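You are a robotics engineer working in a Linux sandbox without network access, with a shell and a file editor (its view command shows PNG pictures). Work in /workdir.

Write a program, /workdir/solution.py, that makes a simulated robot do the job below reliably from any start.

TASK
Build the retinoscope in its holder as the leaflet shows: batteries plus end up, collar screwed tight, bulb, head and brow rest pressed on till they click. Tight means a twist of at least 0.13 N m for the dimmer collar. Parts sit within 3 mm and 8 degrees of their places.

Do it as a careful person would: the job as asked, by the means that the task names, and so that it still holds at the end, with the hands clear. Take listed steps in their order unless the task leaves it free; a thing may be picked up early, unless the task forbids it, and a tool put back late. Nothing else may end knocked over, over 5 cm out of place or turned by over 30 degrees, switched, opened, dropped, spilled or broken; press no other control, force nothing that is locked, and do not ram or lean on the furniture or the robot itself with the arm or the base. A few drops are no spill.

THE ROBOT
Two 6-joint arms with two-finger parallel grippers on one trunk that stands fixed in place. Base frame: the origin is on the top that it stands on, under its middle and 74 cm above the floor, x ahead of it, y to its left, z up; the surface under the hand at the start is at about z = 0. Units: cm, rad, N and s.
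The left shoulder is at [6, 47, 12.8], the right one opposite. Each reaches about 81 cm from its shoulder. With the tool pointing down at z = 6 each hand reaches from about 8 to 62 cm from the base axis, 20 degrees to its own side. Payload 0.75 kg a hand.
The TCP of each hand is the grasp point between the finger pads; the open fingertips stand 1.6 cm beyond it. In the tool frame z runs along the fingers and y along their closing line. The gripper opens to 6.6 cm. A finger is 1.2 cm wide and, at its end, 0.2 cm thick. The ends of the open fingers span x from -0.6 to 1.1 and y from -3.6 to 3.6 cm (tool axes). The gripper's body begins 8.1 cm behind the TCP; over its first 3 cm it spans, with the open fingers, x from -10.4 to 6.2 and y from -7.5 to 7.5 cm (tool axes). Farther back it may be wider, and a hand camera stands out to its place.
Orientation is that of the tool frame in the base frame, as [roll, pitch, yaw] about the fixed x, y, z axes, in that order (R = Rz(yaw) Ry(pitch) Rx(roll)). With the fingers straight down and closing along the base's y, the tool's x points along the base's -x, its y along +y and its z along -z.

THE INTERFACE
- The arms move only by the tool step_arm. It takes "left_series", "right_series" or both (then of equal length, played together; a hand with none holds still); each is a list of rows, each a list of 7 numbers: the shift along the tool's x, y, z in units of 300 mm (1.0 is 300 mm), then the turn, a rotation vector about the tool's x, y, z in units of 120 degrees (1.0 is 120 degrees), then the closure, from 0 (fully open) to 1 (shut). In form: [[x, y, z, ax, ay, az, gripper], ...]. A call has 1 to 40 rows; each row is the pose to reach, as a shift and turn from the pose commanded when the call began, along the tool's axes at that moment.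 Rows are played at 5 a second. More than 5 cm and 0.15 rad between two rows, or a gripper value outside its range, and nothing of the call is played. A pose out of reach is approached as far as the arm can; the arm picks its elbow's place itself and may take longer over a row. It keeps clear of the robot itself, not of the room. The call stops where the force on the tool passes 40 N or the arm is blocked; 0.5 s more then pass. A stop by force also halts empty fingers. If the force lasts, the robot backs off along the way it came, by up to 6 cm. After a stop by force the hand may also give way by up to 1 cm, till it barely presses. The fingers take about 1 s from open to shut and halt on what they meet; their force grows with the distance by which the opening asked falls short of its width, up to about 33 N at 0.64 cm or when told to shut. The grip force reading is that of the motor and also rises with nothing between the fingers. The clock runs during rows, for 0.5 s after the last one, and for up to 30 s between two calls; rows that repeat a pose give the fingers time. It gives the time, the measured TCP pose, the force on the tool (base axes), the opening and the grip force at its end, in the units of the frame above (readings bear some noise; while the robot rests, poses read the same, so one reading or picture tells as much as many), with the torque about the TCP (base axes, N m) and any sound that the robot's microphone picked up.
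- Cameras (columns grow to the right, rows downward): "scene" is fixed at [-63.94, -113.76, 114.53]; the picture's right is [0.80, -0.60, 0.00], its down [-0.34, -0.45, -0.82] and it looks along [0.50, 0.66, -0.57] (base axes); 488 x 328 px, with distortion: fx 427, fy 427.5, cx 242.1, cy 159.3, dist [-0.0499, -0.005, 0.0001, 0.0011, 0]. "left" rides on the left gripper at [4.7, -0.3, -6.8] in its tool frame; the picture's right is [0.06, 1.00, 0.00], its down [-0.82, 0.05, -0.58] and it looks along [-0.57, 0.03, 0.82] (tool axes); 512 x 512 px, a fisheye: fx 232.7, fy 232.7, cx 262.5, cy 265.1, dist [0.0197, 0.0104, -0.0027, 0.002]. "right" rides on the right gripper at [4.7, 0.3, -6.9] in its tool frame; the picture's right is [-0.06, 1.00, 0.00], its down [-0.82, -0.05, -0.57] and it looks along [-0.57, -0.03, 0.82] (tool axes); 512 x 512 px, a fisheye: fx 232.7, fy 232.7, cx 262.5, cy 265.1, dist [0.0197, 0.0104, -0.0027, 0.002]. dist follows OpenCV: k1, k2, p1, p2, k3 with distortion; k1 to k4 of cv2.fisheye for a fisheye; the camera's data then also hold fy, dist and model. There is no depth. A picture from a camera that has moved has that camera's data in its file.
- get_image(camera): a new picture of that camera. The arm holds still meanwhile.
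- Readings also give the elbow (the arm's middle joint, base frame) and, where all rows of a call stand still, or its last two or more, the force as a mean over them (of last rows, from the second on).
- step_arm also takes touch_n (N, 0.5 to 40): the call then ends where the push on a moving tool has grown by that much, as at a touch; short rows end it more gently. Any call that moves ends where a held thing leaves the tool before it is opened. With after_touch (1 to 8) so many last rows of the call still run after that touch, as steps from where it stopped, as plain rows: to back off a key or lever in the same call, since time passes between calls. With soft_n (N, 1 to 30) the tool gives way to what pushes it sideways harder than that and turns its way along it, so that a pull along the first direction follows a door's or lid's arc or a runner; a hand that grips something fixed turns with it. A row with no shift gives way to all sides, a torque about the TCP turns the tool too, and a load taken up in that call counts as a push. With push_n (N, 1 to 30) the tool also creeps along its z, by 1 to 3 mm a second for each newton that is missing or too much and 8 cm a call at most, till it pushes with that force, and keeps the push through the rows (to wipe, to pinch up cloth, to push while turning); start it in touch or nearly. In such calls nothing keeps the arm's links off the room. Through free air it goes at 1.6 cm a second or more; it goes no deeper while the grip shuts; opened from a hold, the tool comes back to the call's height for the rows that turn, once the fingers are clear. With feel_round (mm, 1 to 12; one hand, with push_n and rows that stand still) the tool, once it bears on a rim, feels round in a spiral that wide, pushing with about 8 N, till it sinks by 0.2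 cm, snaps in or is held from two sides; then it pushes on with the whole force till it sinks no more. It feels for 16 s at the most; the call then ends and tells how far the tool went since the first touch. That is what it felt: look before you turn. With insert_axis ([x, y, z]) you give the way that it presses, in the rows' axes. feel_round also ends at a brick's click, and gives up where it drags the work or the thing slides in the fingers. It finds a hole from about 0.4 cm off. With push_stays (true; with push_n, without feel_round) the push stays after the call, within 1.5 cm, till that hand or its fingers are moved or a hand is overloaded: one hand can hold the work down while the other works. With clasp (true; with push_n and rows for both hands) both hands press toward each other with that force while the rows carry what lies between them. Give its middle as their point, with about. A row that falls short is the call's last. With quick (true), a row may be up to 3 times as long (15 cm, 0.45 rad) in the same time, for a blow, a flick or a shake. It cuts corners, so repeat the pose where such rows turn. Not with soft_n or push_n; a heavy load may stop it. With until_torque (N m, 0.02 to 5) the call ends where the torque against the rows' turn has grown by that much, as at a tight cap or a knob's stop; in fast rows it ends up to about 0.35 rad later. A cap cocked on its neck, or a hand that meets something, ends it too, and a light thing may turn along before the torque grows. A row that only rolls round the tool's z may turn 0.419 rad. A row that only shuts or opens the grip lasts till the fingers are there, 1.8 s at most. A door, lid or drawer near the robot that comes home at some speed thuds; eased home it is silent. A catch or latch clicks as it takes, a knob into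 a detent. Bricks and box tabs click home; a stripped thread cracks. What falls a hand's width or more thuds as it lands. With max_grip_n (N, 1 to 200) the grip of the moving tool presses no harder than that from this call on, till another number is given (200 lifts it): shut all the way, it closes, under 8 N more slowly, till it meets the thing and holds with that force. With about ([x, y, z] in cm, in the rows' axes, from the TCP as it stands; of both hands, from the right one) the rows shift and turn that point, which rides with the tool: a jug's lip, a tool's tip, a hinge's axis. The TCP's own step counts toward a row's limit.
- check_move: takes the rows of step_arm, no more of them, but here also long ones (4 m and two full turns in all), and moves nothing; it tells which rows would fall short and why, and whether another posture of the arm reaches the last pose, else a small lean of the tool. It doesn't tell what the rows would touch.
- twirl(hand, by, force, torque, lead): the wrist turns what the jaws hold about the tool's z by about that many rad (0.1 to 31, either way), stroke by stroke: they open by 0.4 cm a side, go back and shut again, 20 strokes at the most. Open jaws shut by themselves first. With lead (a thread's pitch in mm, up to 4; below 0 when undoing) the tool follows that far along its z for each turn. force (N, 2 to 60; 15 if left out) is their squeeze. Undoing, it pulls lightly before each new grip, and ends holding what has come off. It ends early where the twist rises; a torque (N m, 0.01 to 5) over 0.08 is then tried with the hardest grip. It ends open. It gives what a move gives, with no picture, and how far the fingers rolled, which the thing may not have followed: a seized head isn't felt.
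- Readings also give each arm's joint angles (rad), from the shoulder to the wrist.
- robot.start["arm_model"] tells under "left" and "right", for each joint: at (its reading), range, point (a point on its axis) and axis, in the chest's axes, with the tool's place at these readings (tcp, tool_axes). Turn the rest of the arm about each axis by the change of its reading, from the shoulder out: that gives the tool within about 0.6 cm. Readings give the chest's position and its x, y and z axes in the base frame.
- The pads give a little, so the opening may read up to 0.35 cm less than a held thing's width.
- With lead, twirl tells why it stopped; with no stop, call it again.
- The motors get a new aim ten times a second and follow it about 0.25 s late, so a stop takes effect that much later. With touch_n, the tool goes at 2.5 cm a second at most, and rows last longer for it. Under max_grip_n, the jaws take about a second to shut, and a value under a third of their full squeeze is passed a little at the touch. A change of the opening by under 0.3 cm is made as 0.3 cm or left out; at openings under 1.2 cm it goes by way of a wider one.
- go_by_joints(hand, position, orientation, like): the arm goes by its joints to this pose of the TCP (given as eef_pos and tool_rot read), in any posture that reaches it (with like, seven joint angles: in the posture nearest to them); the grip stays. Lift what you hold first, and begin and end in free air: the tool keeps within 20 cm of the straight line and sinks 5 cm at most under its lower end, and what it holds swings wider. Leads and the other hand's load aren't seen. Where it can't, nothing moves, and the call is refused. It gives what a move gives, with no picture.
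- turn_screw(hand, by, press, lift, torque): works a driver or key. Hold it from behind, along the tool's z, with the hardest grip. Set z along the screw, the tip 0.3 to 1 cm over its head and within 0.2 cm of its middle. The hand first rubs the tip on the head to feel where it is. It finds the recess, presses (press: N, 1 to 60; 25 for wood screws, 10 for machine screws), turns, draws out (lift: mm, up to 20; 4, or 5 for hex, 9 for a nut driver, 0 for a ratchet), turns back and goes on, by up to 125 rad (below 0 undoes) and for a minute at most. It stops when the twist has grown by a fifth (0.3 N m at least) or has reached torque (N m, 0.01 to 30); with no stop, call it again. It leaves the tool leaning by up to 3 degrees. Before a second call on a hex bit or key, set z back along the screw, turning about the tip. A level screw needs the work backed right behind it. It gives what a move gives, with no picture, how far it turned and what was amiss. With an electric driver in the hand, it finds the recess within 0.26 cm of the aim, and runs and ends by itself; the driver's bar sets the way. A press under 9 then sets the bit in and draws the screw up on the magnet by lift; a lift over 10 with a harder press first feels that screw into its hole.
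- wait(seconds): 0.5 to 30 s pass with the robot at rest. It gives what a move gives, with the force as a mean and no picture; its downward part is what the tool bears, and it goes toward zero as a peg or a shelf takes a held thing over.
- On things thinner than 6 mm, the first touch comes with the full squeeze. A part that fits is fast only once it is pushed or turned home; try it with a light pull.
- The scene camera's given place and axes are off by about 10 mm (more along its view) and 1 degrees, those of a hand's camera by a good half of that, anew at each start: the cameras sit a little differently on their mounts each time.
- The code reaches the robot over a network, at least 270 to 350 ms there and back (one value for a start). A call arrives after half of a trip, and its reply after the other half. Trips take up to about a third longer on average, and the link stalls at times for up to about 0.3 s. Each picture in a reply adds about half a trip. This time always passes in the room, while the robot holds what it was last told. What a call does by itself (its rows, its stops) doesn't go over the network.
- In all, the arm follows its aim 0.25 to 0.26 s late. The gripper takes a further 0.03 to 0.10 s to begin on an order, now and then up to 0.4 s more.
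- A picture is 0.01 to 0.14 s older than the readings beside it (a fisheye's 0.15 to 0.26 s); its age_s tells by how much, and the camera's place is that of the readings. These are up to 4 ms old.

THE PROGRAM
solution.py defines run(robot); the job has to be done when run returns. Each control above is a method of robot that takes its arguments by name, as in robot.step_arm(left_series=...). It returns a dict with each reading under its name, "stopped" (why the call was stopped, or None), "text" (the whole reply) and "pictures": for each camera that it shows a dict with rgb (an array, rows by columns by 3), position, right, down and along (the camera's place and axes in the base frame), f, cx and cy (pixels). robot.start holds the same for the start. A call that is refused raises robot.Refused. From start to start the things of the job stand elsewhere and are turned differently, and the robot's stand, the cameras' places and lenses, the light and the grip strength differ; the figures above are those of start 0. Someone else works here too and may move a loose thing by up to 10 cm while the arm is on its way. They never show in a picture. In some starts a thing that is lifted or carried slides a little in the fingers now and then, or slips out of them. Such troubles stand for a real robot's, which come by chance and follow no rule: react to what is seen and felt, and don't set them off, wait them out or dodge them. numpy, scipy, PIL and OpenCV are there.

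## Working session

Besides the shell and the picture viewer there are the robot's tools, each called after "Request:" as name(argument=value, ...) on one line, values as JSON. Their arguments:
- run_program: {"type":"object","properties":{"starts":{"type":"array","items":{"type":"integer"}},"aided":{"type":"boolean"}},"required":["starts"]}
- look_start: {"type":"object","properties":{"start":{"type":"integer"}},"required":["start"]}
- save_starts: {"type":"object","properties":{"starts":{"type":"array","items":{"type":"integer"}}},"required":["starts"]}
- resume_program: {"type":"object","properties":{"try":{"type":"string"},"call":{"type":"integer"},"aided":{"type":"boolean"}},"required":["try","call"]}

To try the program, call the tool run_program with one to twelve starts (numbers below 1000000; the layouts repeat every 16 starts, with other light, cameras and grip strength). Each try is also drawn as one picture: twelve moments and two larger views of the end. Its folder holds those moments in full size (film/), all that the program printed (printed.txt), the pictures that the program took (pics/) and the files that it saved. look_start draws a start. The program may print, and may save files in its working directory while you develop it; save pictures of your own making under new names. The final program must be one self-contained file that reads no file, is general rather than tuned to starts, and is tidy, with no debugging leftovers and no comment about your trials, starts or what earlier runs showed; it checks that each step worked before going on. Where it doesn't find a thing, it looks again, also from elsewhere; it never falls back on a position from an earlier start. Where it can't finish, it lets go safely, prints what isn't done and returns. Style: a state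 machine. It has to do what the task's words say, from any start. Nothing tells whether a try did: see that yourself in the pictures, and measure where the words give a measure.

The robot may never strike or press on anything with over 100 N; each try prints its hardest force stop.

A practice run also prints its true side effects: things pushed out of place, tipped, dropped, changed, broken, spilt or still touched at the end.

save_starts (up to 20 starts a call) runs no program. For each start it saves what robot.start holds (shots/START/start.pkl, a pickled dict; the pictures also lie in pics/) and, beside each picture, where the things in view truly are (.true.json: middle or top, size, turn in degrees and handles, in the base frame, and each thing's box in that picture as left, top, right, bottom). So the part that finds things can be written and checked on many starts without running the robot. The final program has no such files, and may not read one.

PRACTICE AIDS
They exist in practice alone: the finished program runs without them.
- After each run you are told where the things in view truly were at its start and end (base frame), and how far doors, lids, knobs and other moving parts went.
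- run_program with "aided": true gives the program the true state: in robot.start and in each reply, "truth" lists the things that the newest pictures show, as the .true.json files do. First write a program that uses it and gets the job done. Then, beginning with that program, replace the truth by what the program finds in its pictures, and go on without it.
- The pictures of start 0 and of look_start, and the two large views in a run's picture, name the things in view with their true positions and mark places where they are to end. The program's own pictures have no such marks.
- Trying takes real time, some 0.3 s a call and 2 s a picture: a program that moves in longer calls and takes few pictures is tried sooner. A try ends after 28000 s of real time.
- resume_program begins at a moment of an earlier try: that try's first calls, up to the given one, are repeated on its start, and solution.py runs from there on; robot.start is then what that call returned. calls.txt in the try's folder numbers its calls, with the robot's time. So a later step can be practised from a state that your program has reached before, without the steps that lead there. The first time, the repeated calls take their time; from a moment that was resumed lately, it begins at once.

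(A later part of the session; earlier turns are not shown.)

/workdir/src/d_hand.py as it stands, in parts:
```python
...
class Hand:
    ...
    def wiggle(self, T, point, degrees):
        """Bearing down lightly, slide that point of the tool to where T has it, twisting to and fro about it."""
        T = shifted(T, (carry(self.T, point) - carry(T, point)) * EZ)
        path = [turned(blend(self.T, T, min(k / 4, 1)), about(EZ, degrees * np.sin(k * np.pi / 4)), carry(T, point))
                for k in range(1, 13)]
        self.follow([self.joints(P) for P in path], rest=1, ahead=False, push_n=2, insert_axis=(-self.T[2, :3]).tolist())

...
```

Request:
run_program(starts=[3,6,14,2,5,0], aided=true)

```text
start 3: the program ran to its end; ended at 1199 s after 520 calls; force stops 0; side effects: none; picture: runs/027_start3/film.png
truly, at the start (base frame, cm): handle holder middle [15.2, 1.3, 1.7], turned -160.0 degrees; retinoscope handle middle [18.5, -13.0, 6.2], turned -90.0 degrees; battery middle [5.6, -19.3, 3.3], turned 145.0 degrees; battery middle [12.6, -25.1, 3.3], turned -50.0 degrees; focusing sleeve middle [12.5, -19.1, 2.3], turned 90.0 degrees; dimmer collar middle [18.5, -19.0, 2.3], turned -90.0 degrees; retinoscope bulb middle [10.6, -15.7, 1.4], turned -134.0 degrees; retinoscope head middle [18.6, -25.0, 4.2], turned -90.0 degrees; brow rest middle [6.6, -24.6, 1.8], turned -90.0 degrees; retinoscope leaflet middle [54.1, -5.3, 13.3], turned -86.0 degrees; retinoscope board middle [12.5, -19.1, 1.4], turned -90.0 degrees
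truly, at the end (base frame, cm): handle holder middle [15.2, 1.3, 1.7], turned -160.0 degrees; retinoscope handle middle [15.1, 1.3, 6.6], turned 81.0 degrees; focusing sleeve middle [15.1, 1.3, 14.0], turned -69.0 degrees; dimmer collar middle [15.1, 1.3, 12.6], turned -152.0 degrees; retinoscope head middle [15.1, 1.3, 17.6], turned -159.0 degrees; brow rest middle [15.1, 1.3, 21.3], turned -160.0 degrees; orange t-shirt middle [30.2, 43.7, 2.8], its own corners (two of the hem, then the upper outer ends) [[23.9, 45.5, 0.2], [26.7, 36.8, 0.2], [29.8, 34.1, 0.1], [25.8, 51.9, 0.1]], the middle of its top edge [40.1, 41.6, 0.2], 20% lying open; retinoscope board middle [12.5, -19.2, 1.4], turned -90.0 degrees; retinoscope leaflet middle [54.1, -5.3, 13.3], turned -86.0 degrees

start 6: the program ran to its end; ended at 1046 s after 300 calls; force stops 0; side effects: none; picture: runs/027_start6/film.png
truly, at the start (base frame, cm): handle holder middle [21.4, 11.2, 1.7], turned -103.0 degrees; retinoscope handle middle [30.1, -6.8, 1.6], turned 84.0 degrees; battery middle [11.3, -14.2, 3.3], turned -177.0 degrees; battery middle [14.2, -20.7, 3.3], turned -50.0 degrees; focusing sleeve middle [14.2, -8.7, 2.3], turned -90.0 degrees; dimmer collar middle [20.2, -14.7, 2.3], turned -90.0 degrees; retinoscope bulb middle [5.3, -11.9, 1.4], turned 48.0 degrees; retinoscope head middle [20.2, -20.7, 4.2], turned -90.0 degrees; brow rest middle [8.2, -20.2, 1.8], turned -90.0 degrees; retinoscope leaflet middle [52.3, 6.7, 13.3], turned -105.0 degrees; retinoscope board middle [14.2, -14.7, 1.4], turned -90.0 degrees
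truly, at the end (base frame, cm): handle holder middle [21.4, 11.2, 1.7], turned -103.0 degrees; retinoscope handle middle [33.1, 11.6, 1.6], turned -88.0 degrees; battery middle [11.3, -14.2, 3.3], turned -177.0 degrees; battery middle [14.2, -20.7, 3.3], turned -50.0 degrees; focusing sleeve middle [14.2, -8.7, 2.3], turned -90.0 degrees; dimmer collar middle [20.2, -14.7, 2.3], turned -90.0 degrees; retinoscope bulb middle [5.3, -11.9, 1.4], turned 48.0 degrees; retinoscope head middle [20.2, -20.7, 4.2], turned -90.0 degrees; brow rest middle [8.2, -20.2, 1.8], turned -90.0 degrees; orange t-shirt middle [30.2, 48.7, 2.8], its own corners (two of the hem, then the upper outer ends) [[23.9, 50.5, 0.2], [26.8, 41.8, 0.2], [29.8, 39.1, 0.1], [25.8, 56.9, 0.1]], the middle of its top edge [40.2, 46.6, 0.2], 20% lying open; retinoscope board middle [14.2, -14.7, 1.4], turned -90.0 degrees; retinoscope leaflet middle [52.6, 6.7, 13.3], turned -105.0 degrees

start 14: the program ran to its end; ended at 1243 s after 509 calls; force stops 0; side effects: none; picture: runs/027_start14/film.png
truly, at the start (base frame, cm): handle holder middle [21.9, 7.7, 1.7], turned 95.0 degrees; retinoscope handle middle [19.9, -7.8, 6.2], turned -88.0 degrees; battery middle [14.1, -14.0, 3.3], turned -88.0 degrees; battery middle [9.3, -10.8, 3.3], turned 138.0 degrees; focusing sleeve middle [13.9, -8.0, 2.3], turned -88.0 degrees; dimmer collar middle [21.5, -13.3, 2.3], turned -92.0 degrees; retinoscope bulb middle [-0.4, -15.2, 0.6], turned 165.0 degrees; retinoscope head middle [20.3, -19.8, 4.2], turned -88.0 degrees; brow rest middle [8.3, -19.7, 1.8], turned -88.0 degrees; orange t-shirt middle [30.2, 48.7, 2.8], its own corners (two of the hem, then the upper outer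 ends) [[23.9, 50.5, 0.2], [26.7, 41.8, 0.2], [29.8, 39.1, 0.1], [25.8, 56.9, 0.1]], the middle of its top edge [40.1, 46.6, 0.2], 20% lying open
truly, at the end (base frame, cm): handle holder middle [21.9, 7.7, 1.7], turned 95.0 degrees; retinoscope handle middle [21.9, 7.7, 6.6], turned -85.0 degrees; focusing sleeve middle [21.9, 7.7, 14.0], turned -175.0 degrees; dimmer collar middle [21.9, 7.7, 12.6], turned 10.0 degrees; retinoscope head middle [21.9, 7.7, 17.6], turned 95.0 degrees; brow rest middle [21.9, 7.7, 21.3], turned 95.0 degrees; orange t-shirt middle [30.2, 48.7, 2.8], its own corners (two of the hem, then the upper outer ends) [[23.9, 50.5, 0.2], [26.7, 41.8, 0.2], [29.8, 39.1, 0.1], [25.8, 56.9, 0.1]], the middle of its top edge [40.1, 46.6, 0.2], 20% lying open; retinoscope board middle [14.2, -14.0, 1.4], turned -88.0 degrees; retinoscope leaflet middle [54.2, 2.7, 13.3], turned -87.0 degrees

start 2: the program ran to its end; ended at 1321 s after 568 calls; force stops 0; side effects: none; picture: runs/027_start2/film.png
truly, at the start (base frame, cm): handle holder middle [20.8, 8.4, 1.7], turned 75.0 degrees; retinoscope handle middle [19.8, -10.2, 6.2], turned -93.0 degrees; battery middle [7.7, -15.1, 3.3], turned 25.0 degrees; battery middle [13.3, -21.9, 3.3], turned -53.0 degrees; focusing sleeve middle [14.0, -12.2, 2.3], turned 133.0 degrees; dimmer collar middle [19.5, -16.2, 2.3], turned -93.0 degrees; retinoscope bulb middle [7.8, -9.6, 2.5], turned -93.0 degrees; retinoscope head middle [19.6, -24.4, 2.0], turned 108.0 degrees; brow rest middle [6.7, -23.5, 1.5], turned -1.0 degrees; orange t-shirt middle [30.2, 48.7, 2.8], its own corners (two of the hem, then the upper outer ends) [[23.9, 50.5, 0.2], [26.7, 41.8, 0.2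], [29.8, 39.1, 0.1], [25.8, 56.9, 0.1]], the middle of its top edge [40.1, 46.6, 0.2], 20% lying open
truly, at the end (base frame, cm): handle holder middle [20.8, 8.4, 1.7], turned 75.0 degrees; retinoscope handle middle [20.8, 8.4, 6.6], turned -45.0 degrees; focusing sleeve middle [20.8, 8.4, 14.0], turned 168.0 degrees; dimmer collar middle [20.8, 8.4, 12.6], turned -7.0 degrees; retinoscope head middle [20.8, 8.4, 17.6], turned 78.0 degrees; brow rest middle [20.8, 8.4, 21.3], turned 78.0 degrees; orange t-shirt middle [30.2, 48.7, 2.8], its own corners (two of the hem, then the upper outer ends) [[23.9, 50.5, 0.2], [26.7, 41.8, 0.2], [29.8, 39.1, 0.1], [25.8, 56.9, 0.1]], the middle of its top edge [40.1, 46.6, 0.2], 20% lying open; retinoscope board middle [13.6, -15.9, 1.4], turned -93.0 degrees; retinoscope leaflet middle [55.3, 1.8, 13.3], turned -90.0 degrees

start 5: the program ran to its end; ended at 1189 s after 510 calls; force stops 0; side effects: none; picture: runs/027_start5/film.png
truly, at the start (base frame, cm): handle holder middle [19.0, 6.8, 1.7], turned 119.0 degrees; retinoscope handle middle [20.2, -8.7, 6.2], turned -90.0 degrees; battery middle [14.2, -14.7, 3.3], turned -90.0 degrees; battery middle [7.5, -13.9, 3.3], turned 73.0 degrees; focusing sleeve middle [14.2, -8.7, 2.3], turned -90.0 degrees; dimmer collar middle [20.2, -14.7, 2.3], turned -90.0 degrees; retinoscope bulb middle [9.4, -9.8, 1.4], turned 105.0 degrees; retinoscope head middle [3.8, -21.9, 1.8], turned -48.0 degrees; brow rest middle [14.5, -21.3, 1.7], turned 13.0 degrees; retinoscope leaflet middle [52.2, -3.5, 13.3], turned -108.0 degrees; retinoscope board middle [14.2, -14.7, 1.4], turned -90.0 degrees
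truly, at the end (base frame, cm): handle holder middle [19.0, 6.8, 1.7], turned 119.0 degrees; retinoscope handle middle [19.1, 6.7, 6.6], turned -61.0 degrees; focusing sleeve middle [19.1, 6.7, 14.0], turned 3.0 degrees; dimmer collar middle [19.1, 6.7, 12.6], turned -92.0 degrees; retinoscope head middle [19.1, 6.7, 17.6], turned 125.0 degrees; brow rest middle [19.1, 6.7, 21.3], turned 124.0 degrees; orange t-shirt middle [30.2, 48.7, 2.8], its own corners (two of the hem, then the upper outer ends) [[23.9, 50.5, 0.2], [26.8, 41.8, 0.2], [29.8, 39.1, 0.1], [25.8, 56.9, 0.1]], the middle of its top edge [40.2, 46.6, 0.2], 20% lying open; retinoscope board middle [14.2, -14.7, 1.4], turned -90.0 degrees; retinoscope leaflet middle [52.2, -3.5, 13.3], turned -108.0 degrees

start 0: the program ran to its end; ended at 2471 s after 940 calls; force stops 0; side effects: none; picture: runs/027_start0/film.png
truly, at the start (base frame, cm): handle holder middle [18.4, 5.3, 1.7], turned 9.0 degrees; retinoscope handle middle [23.5, -0.1, 2.7], turned -25.0 degrees; battery middle [14.2, -14.7, 3.3], turned -90.0 degrees; battery middle [19.8, -15.7, 3.3], turned -172.0 degrees; focusing sleeve middle [1.9, -12.9, 1.3], turned 97.0 degrees; dimmer collar middle [19.7, -23.9, 2.3], turned -102.0 degrees; retinoscope bulb middle [18.4, -19.3, 1.4], turned 88.0 degrees; retinoscope head middle [9.6, -13.0, 2.0], turned -168.0 degrees; brow rest middle [7.1, -18.2, 1.5], turned 14.0 degrees; orange t-shirt middle [30.2, 48.7, 2.8], its own corners (two of the hem, then the upper outer ends) [[23.9, 50.5, 0.2], [26.7, 41.8, 0.2], [29.8, 39.1, 0.1], [25.8, 56.9, 0.1]], the middle of its top edge [40.1, 46.6, 0.2], 20% lying open; retinoscope board middle [14.2, -14.7,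 1.4], turned -90.0 degrees; retinoscope leaflet middle [51.5, -7.3, 13.3], turned -85.0 degrees
truly, at the end (base frame, cm): handle holder middle [18.4, 5.3, 1.7], turned 9.0 degrees; retinoscope handle middle [18.4, 5.3, 6.6], turned 65.0 degrees; focusing sleeve middle [18.4, 5.3, 14.0], turned -63.0 degrees; dimmer collar middle [18.4, 5.3, 12.6], turned -168.0 degrees; retinoscope head middle [18.4, 5.3, 17.6], turned 11.0 degrees; brow rest middle [18.4, 5.3, 21.3], turned 8.0 degrees; orange t-shirt middle [30.2, 48.7, 2.8], its own corners (two of the hem, then the upper outer ends) [[23.9, 50.5, 0.2], [26.7, 41.8, 0.2], [29.8, 39.1, 0.1], [25.8, 56.9, 0.1]], the middle of its top edge [40.1, 46.6, 0.2], 20% lying open; retinoscope board middle [14.2, -14.7, 1.4], turned -90.0 degrees; retinoscope leaflet middle [51.5, -7.3, 13.3], turned -85.0 degrees
```

```bash
cd /workdir; cp -r src tmp/src_027; cat > dev/tr.sh <<'E'
#!/bin/bash
# tr.sh RUN: state traces
for d in runs/$1_start*; do echo -n "${d#runs/}: "; grep -E "^==|SETBACK|CRASH|REFUSED|END|done|built|heard|wiggle" $d/printed.txt | sed -E 's/^== ([a-z_]{3})[a-z_]* ([a-z]{2}).*/\1.\2/; s/!! SETBACK [a-z ]*:(.*)/[!\1]/; s/.*heard: *([a-z]*).*/<\1>/; s/ *wiggle.*/~/' | tr '\n' ' ' | sed -E 's/loc\.(..) pic\... car\... ins\... /\U\1 /g; s/loc\.(..) pic\... car\... set\... /\U\1\E-stage /g; s/che\.../chk/g; s/~ ~/~~/g; s/~ ~/~~/g' | cut -c1-${2:-900}; echo; done
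E
bash dev/tr.sh 027 1800
```

```text
027_start0: sea.ha HA ~~~~~~~~~~~~~~~~ chk [! not seen on the instrument] sea.ha loc.ha pic.ha [! no way to take it] rec.ha sea.ha loc.ha pic.ha [! no way to take it] rec.ha sea.ha loc.ha pic.ha [! no way to take it] rec.ha sea.ha loc.ha pic.ha [! no way to take it] rec.ha sea.ha loc.ha pic.ha [! no way to take it] rec.ha sea.ha loc.ha pic.ha [! no way to take it] rec.ha sea.ha loc.ha pic.ha car.ha [! no way to take it] rec.ha sea.ha HA ~~~~~~~~~~~~~~~~~ chk [! not seen on the instrument] sea.ha HA ~ chk BA ~ chk BA ~ chk CO chk scr.co BU ~ <snap> chk SL ~ chk HE-stage HE ~ chk pre.he <snap> chk BR-stage BR ~ chk pre.br <snap> chk The retinoscope is built. END t2471 

027_start14: sea.ha loc.ha [! another part has been moved] sea.ha HA ~ chk BA ~ chk BA ~ chk CO ~ chk scr.co BU <snap> chk SL ~ chk HE ~ chk pre.he <snap> chk BR chk pre.br <snap> chk The retinoscope is built. END t1242 

027_start2: sea.ha HA ~~ chk BA chk BA ~~ chk CO ~ chk scr.co BU <snap> <pop> chk SL ~ chk HE-stage HE chk pre.he <snap> chk BR-stage BR ~~~~ chk pre.br <snap> chk The retinoscope is built. END t1321 

027_start3: sea.ha HA ~~ chk BA ~ chk BA chk CO ~ chk scr.co BU-stage BU ~ <snap> chk SL ~ chk HE chk pre.he <snap> chk BR ~~~~~~~~ chk pre.br <snap> chk The retinoscope is built. END t1199 

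027_start5: sea.ha HA ~ chk BA ~ chk BA ~ chk CO chk scr.co BU chk pre.bu <snap> chk SL ~ chk HE chk pre.he <snap> chk BR chk pre.br <snap> chk The retinoscope is built. END t1189 

027_start6: sea.ha loc.ha pic.ha car.ha [! the right hand did not get to its place] rec.ha sea.ha loc.ha [! not where it was] sea.ha loc.ha [! not where it was] sea.ha loc.ha [! not where it was] sea.ha loc.ha [! not where it was] sea.ha loc.ha [! not where it was] sea.ha [! not seen on the table] sea.ha loc.ha [! not where it was] sea.ha loc.ha [! not where it was] sea.ha [! not seen on the table] sea.ha [! not seen on the table] sea.ha [! not seen on the table] sea.ha loc.ha [! not where it was] sea.ha [! not seen on the table] Not done: handle, battery, battery, collar, bulb, sleeve, head, brow rest END t1046 
```

View /workdir/runs/027_start14/film.png

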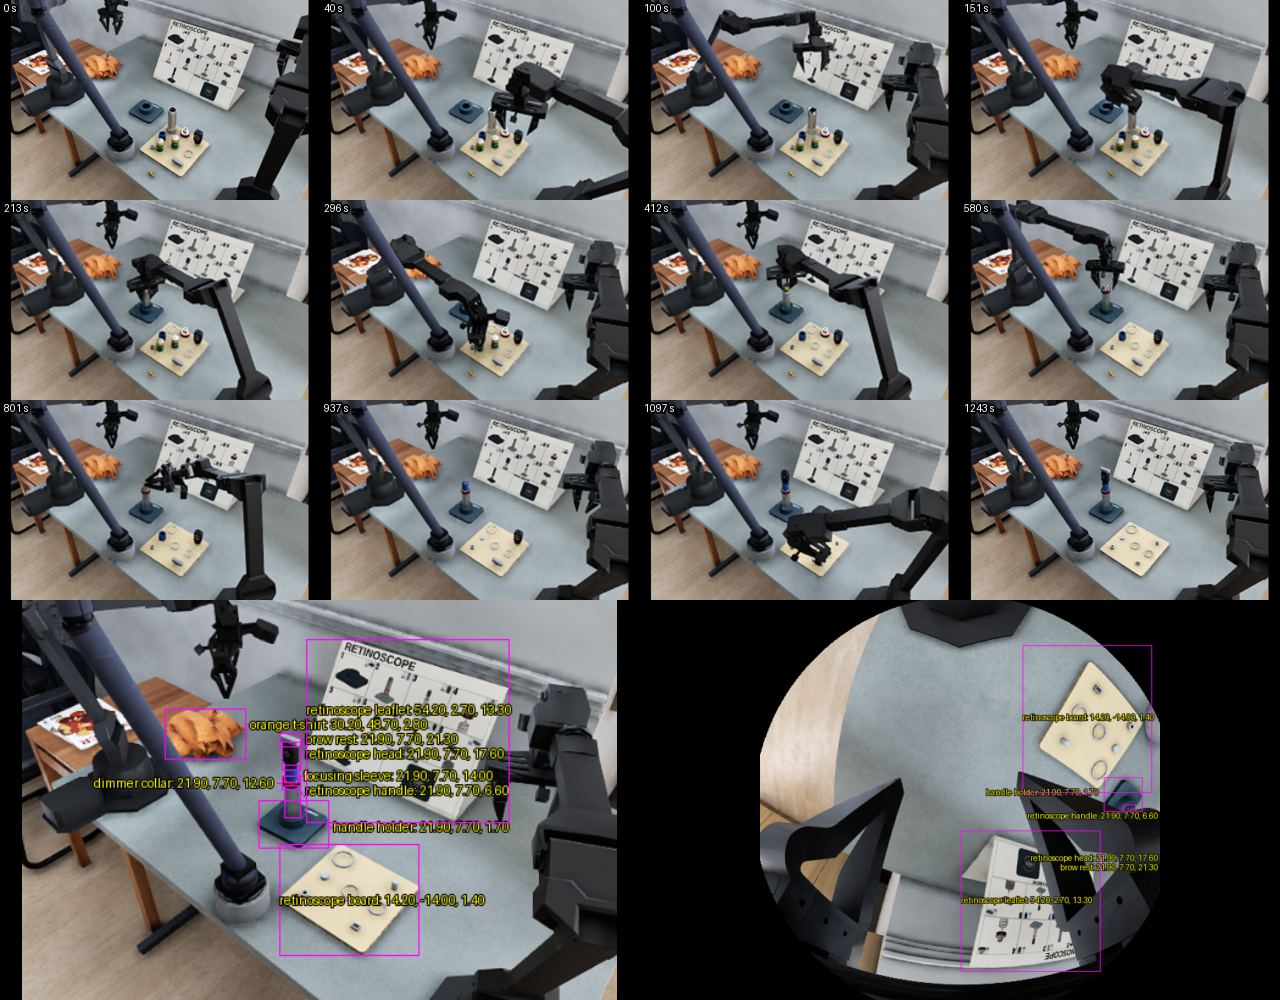

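```bash
cd /workdir; sed 's/ *$//' runs/027_start6/printed.txt | sed -n 4,22p | cut -c1-200; grep -E "found|parts" runs/027_start6/printed.txt | sed -E 's/parts.*(handle[^|]*).*/parts \1/' | cut -c1-110 | head -14; echo; echo START2; sed 's/ *$//' runs/027_start2/printed.txt | sed -n '/== insert bulb/,/== locate sleeve/p' | cut -c1-170
```

```text
== locate handle t48 call 24
  #8 r arm 0.09/0.2 marks [0.69 0.61] w6.60
  #9 r arm 0.15/0.2 marks [0.63 0.50] w6.60
  found 0.28 0.16 handle [29.9 -7.0 1.6] y-173 t90 /y84 t90 err [0.44 -0.24 0.05]
== pick handle t75 call 28
  leg r -173/34->-162/-54 w3.2 c2.8 final
  #10 r arm 0.15/0.1 marks [0.53 0.47] w4.50
     mv 0.44/0.4 sup 50 0.46 handle [29.8 -6.6 1.6] y165 t90 /y84 t90 err [0.27 0.17 0.05]
     approach [0.00 0.05 0.14] 0.4
     glide [-0.04 -0.04 0.04] 0.1 F[12 13 -4]
== carry handle t98 call 40
  #11 r arm 0.11/0.1 marks [0.71 0.41] w3.15
     mv 0.09/0.5 sup 60 0.41 handle [29.7 -6.6 5.7] y-74 t90 /y88 t90 err [0.19 0.10 -0.04]
      ~104  stop 14 (right hand): the held thing left the tool
!! SETBACK handle: the right hand did not get to its place
== recover handle t104 call 42
== search handle t112 call 46
  #12 l arm 0.08/0.2 marks [0.62 0.42] w6.60
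  #13 l arm 0.13/0.1 marks [0.56 0.53] w6.60
  parts handle [29.8 -6.5 1.6] t90 0.43 
  found 0.28 0.16 handle [29.9 -7.0 1.6] y-173 t90 /y84 t90 err [0.44 -0.24 0.05]
  parts handle [32.5 12.3 1.8] t90 0.27 
  not found handle [32.5 12.3 1.8] y-172 t91 /y-88 t90 err [-0.01 0.65 0.24]
  parts handle [32.6 12.1 1.6] t90 0.29 
  not found handle [32.6 12.1 1.6] y5 t90 /y-88 t90 err [0.09 0.46 0.02]
  parts handle [32.6 12.1 1.4] t90 0.40 
  not found handle [32.6 12.1 1.4] y2 t90 /y-88 t90 err [0.07 0.41 -0.17]
  parts handle [32.4 12.5 2.1] t90 0.31 
  not found handle [32.4 12.5 2.1] y-176 t91 /y-88 t90 err [-0.06 0.88 0.51]
  parts handle [32.5 12.3 1.8] t81 0.34 
  not found handle [32.5 12.3 1.8] y-123 t82 /y-88 t90 err [0.04 0.59 0.23]
  parts sleeve [13.9 -8.7 2.3] t0 0.53 | battery [11.1 -14.3 3.3] t0 0.43 | battery [14.1 -20.7 3.3] t0 0.37 |
  parts handle [32.4 12.2 1.7] t88 0.35 

START2
== insert bulb t698 call 293
     approach [0.01 -0.02 0.16] 0.3
     glide [0.02 0.03 0.06] 0.4 F[0 -2 5]
     glide [0.06 -0.13 0.26] 0.4 F[1 -7 13]
  #46 l arm 0.03/0.1 marks [0.52 0.42] w1.07
     mv 0.04/0.4 sup 4 0.22 bulb [20.6 8.7 14.7] y76 t1 /y10 t1 err [0.18 0.07 -0.11]
     mv 0.29/1.3 sup 33 0.42 collar [20.6 8.8 12.5] y75 t1 /y-11 t1 err [0.16 0.11 -0.10]
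     height 13.18 rise -0.12
     bear [20.57 8.72 13.02] F[0 -1 16] M[-0.06 -0.08 -0.03] w1.07
      ~716  heard: snap
     bear [20.54 8.77 12.99] F[2 -5 25] M[0.28 0.16 0.07] w1.07
      ~718  heard: pop
== check bulb t726 call 308
  #47 l arm 0.04/0.2 marks [0.48 0.38] w6.55
  #48 l arm 0.04/0.3 marks [0.57 0.37] w6.55
  mounted 0.33 z13.08 aside 0.04 bulb [20.3 8.8 14.8] y76 t1 /y10 t0 err [-0.00 -0.02 0.01]
== locate sleeve t737 call 313
```

View /workdir/runs/027_start6/film.png

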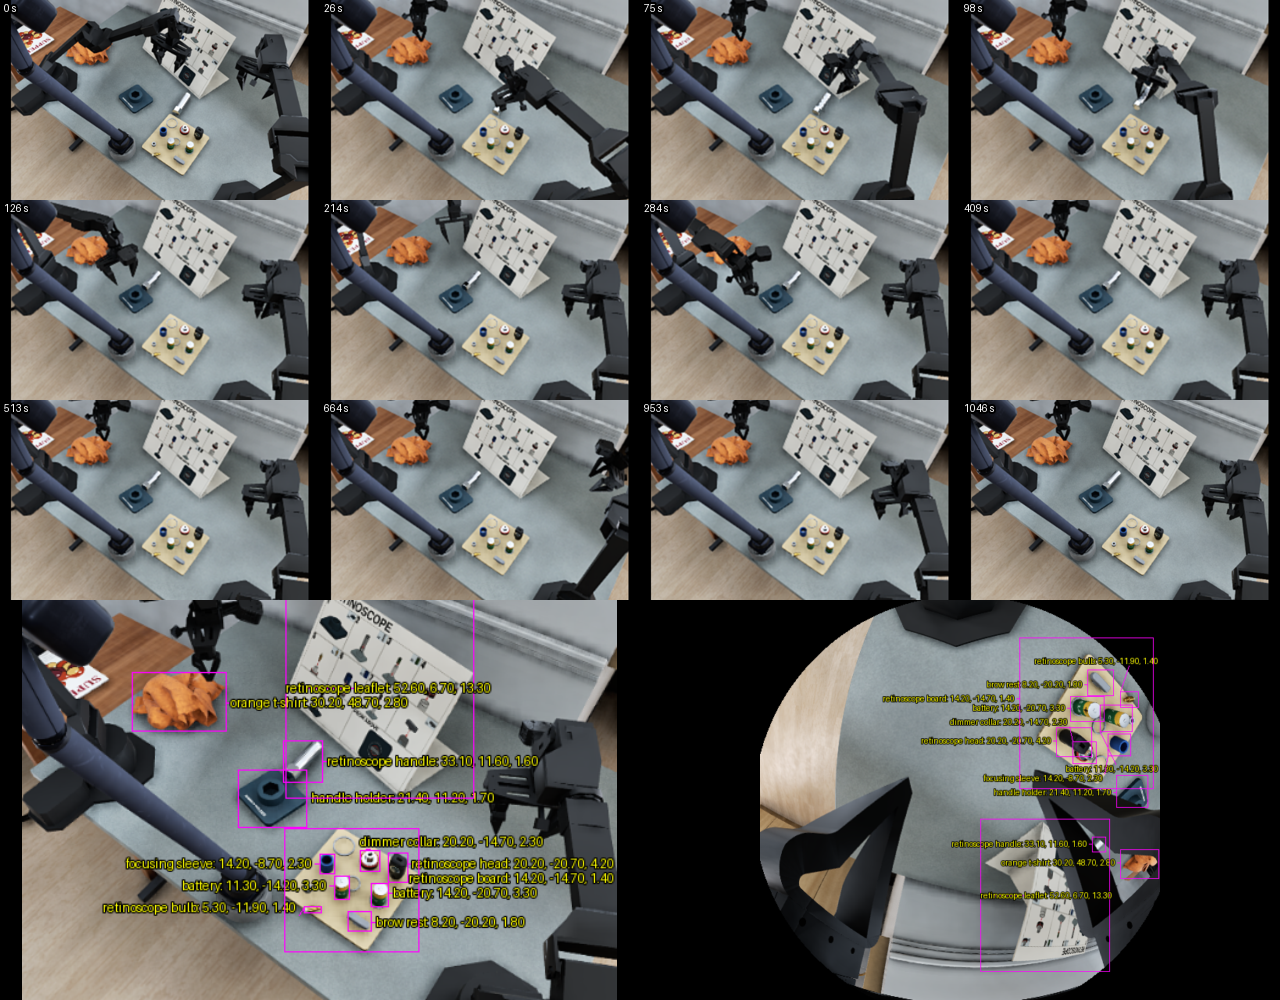

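```bash
cd /workdir && wc -l src/*.py exp/lab4.py dev/*
```

```text
    87 src/a_head.py
   212 src/b_shapes.py
   269 src/c_sight.py
   328 src/ca_find.py
   213 src/d_hand.py
   211 src/e_plan.py
   281 src/f_cell.py
   421 src/g_job.py
   100 exp/lab4.py
    34 dev/cal.py
    29 dev/common.py
    13 dev/cover.py
    15 dev/crop.py
     4 dev/ed.py
    15 dev/ev.py
    81 dev/fake.py
     4 dev/ff.sh
     8 dev/lay.py
    14 dev/layouts.py
    19 dev/mklay.py
     4 dev/par.sh
    62 dev/shape.py
    13 dev/show.py
    19 dev/t1.py
    11 dev/t10.py
    13 dev/t2.py
    33 dev/t3.py
    42 dev/t4.py
    10 dev/t5.py
    21 dev/t6.py
    31 dev/t7.py
    34 dev/t8.py
     7 dev/t9.py
    12 dev/tb.py
    33 dev/tc.py
    44 dev/td.py
    21 dev/tf.py
    35 dev/th.py
    15 dev/tk.py
     9 dev/tl.py
    21 dev/tm.py
    17 dev/tp.py
     1 dev/tpall.sh
     3 dev/tr.sh
    10 dev/view.py
    14 dev/zm.py
    12 dev/zoom.py
  2905 total
```

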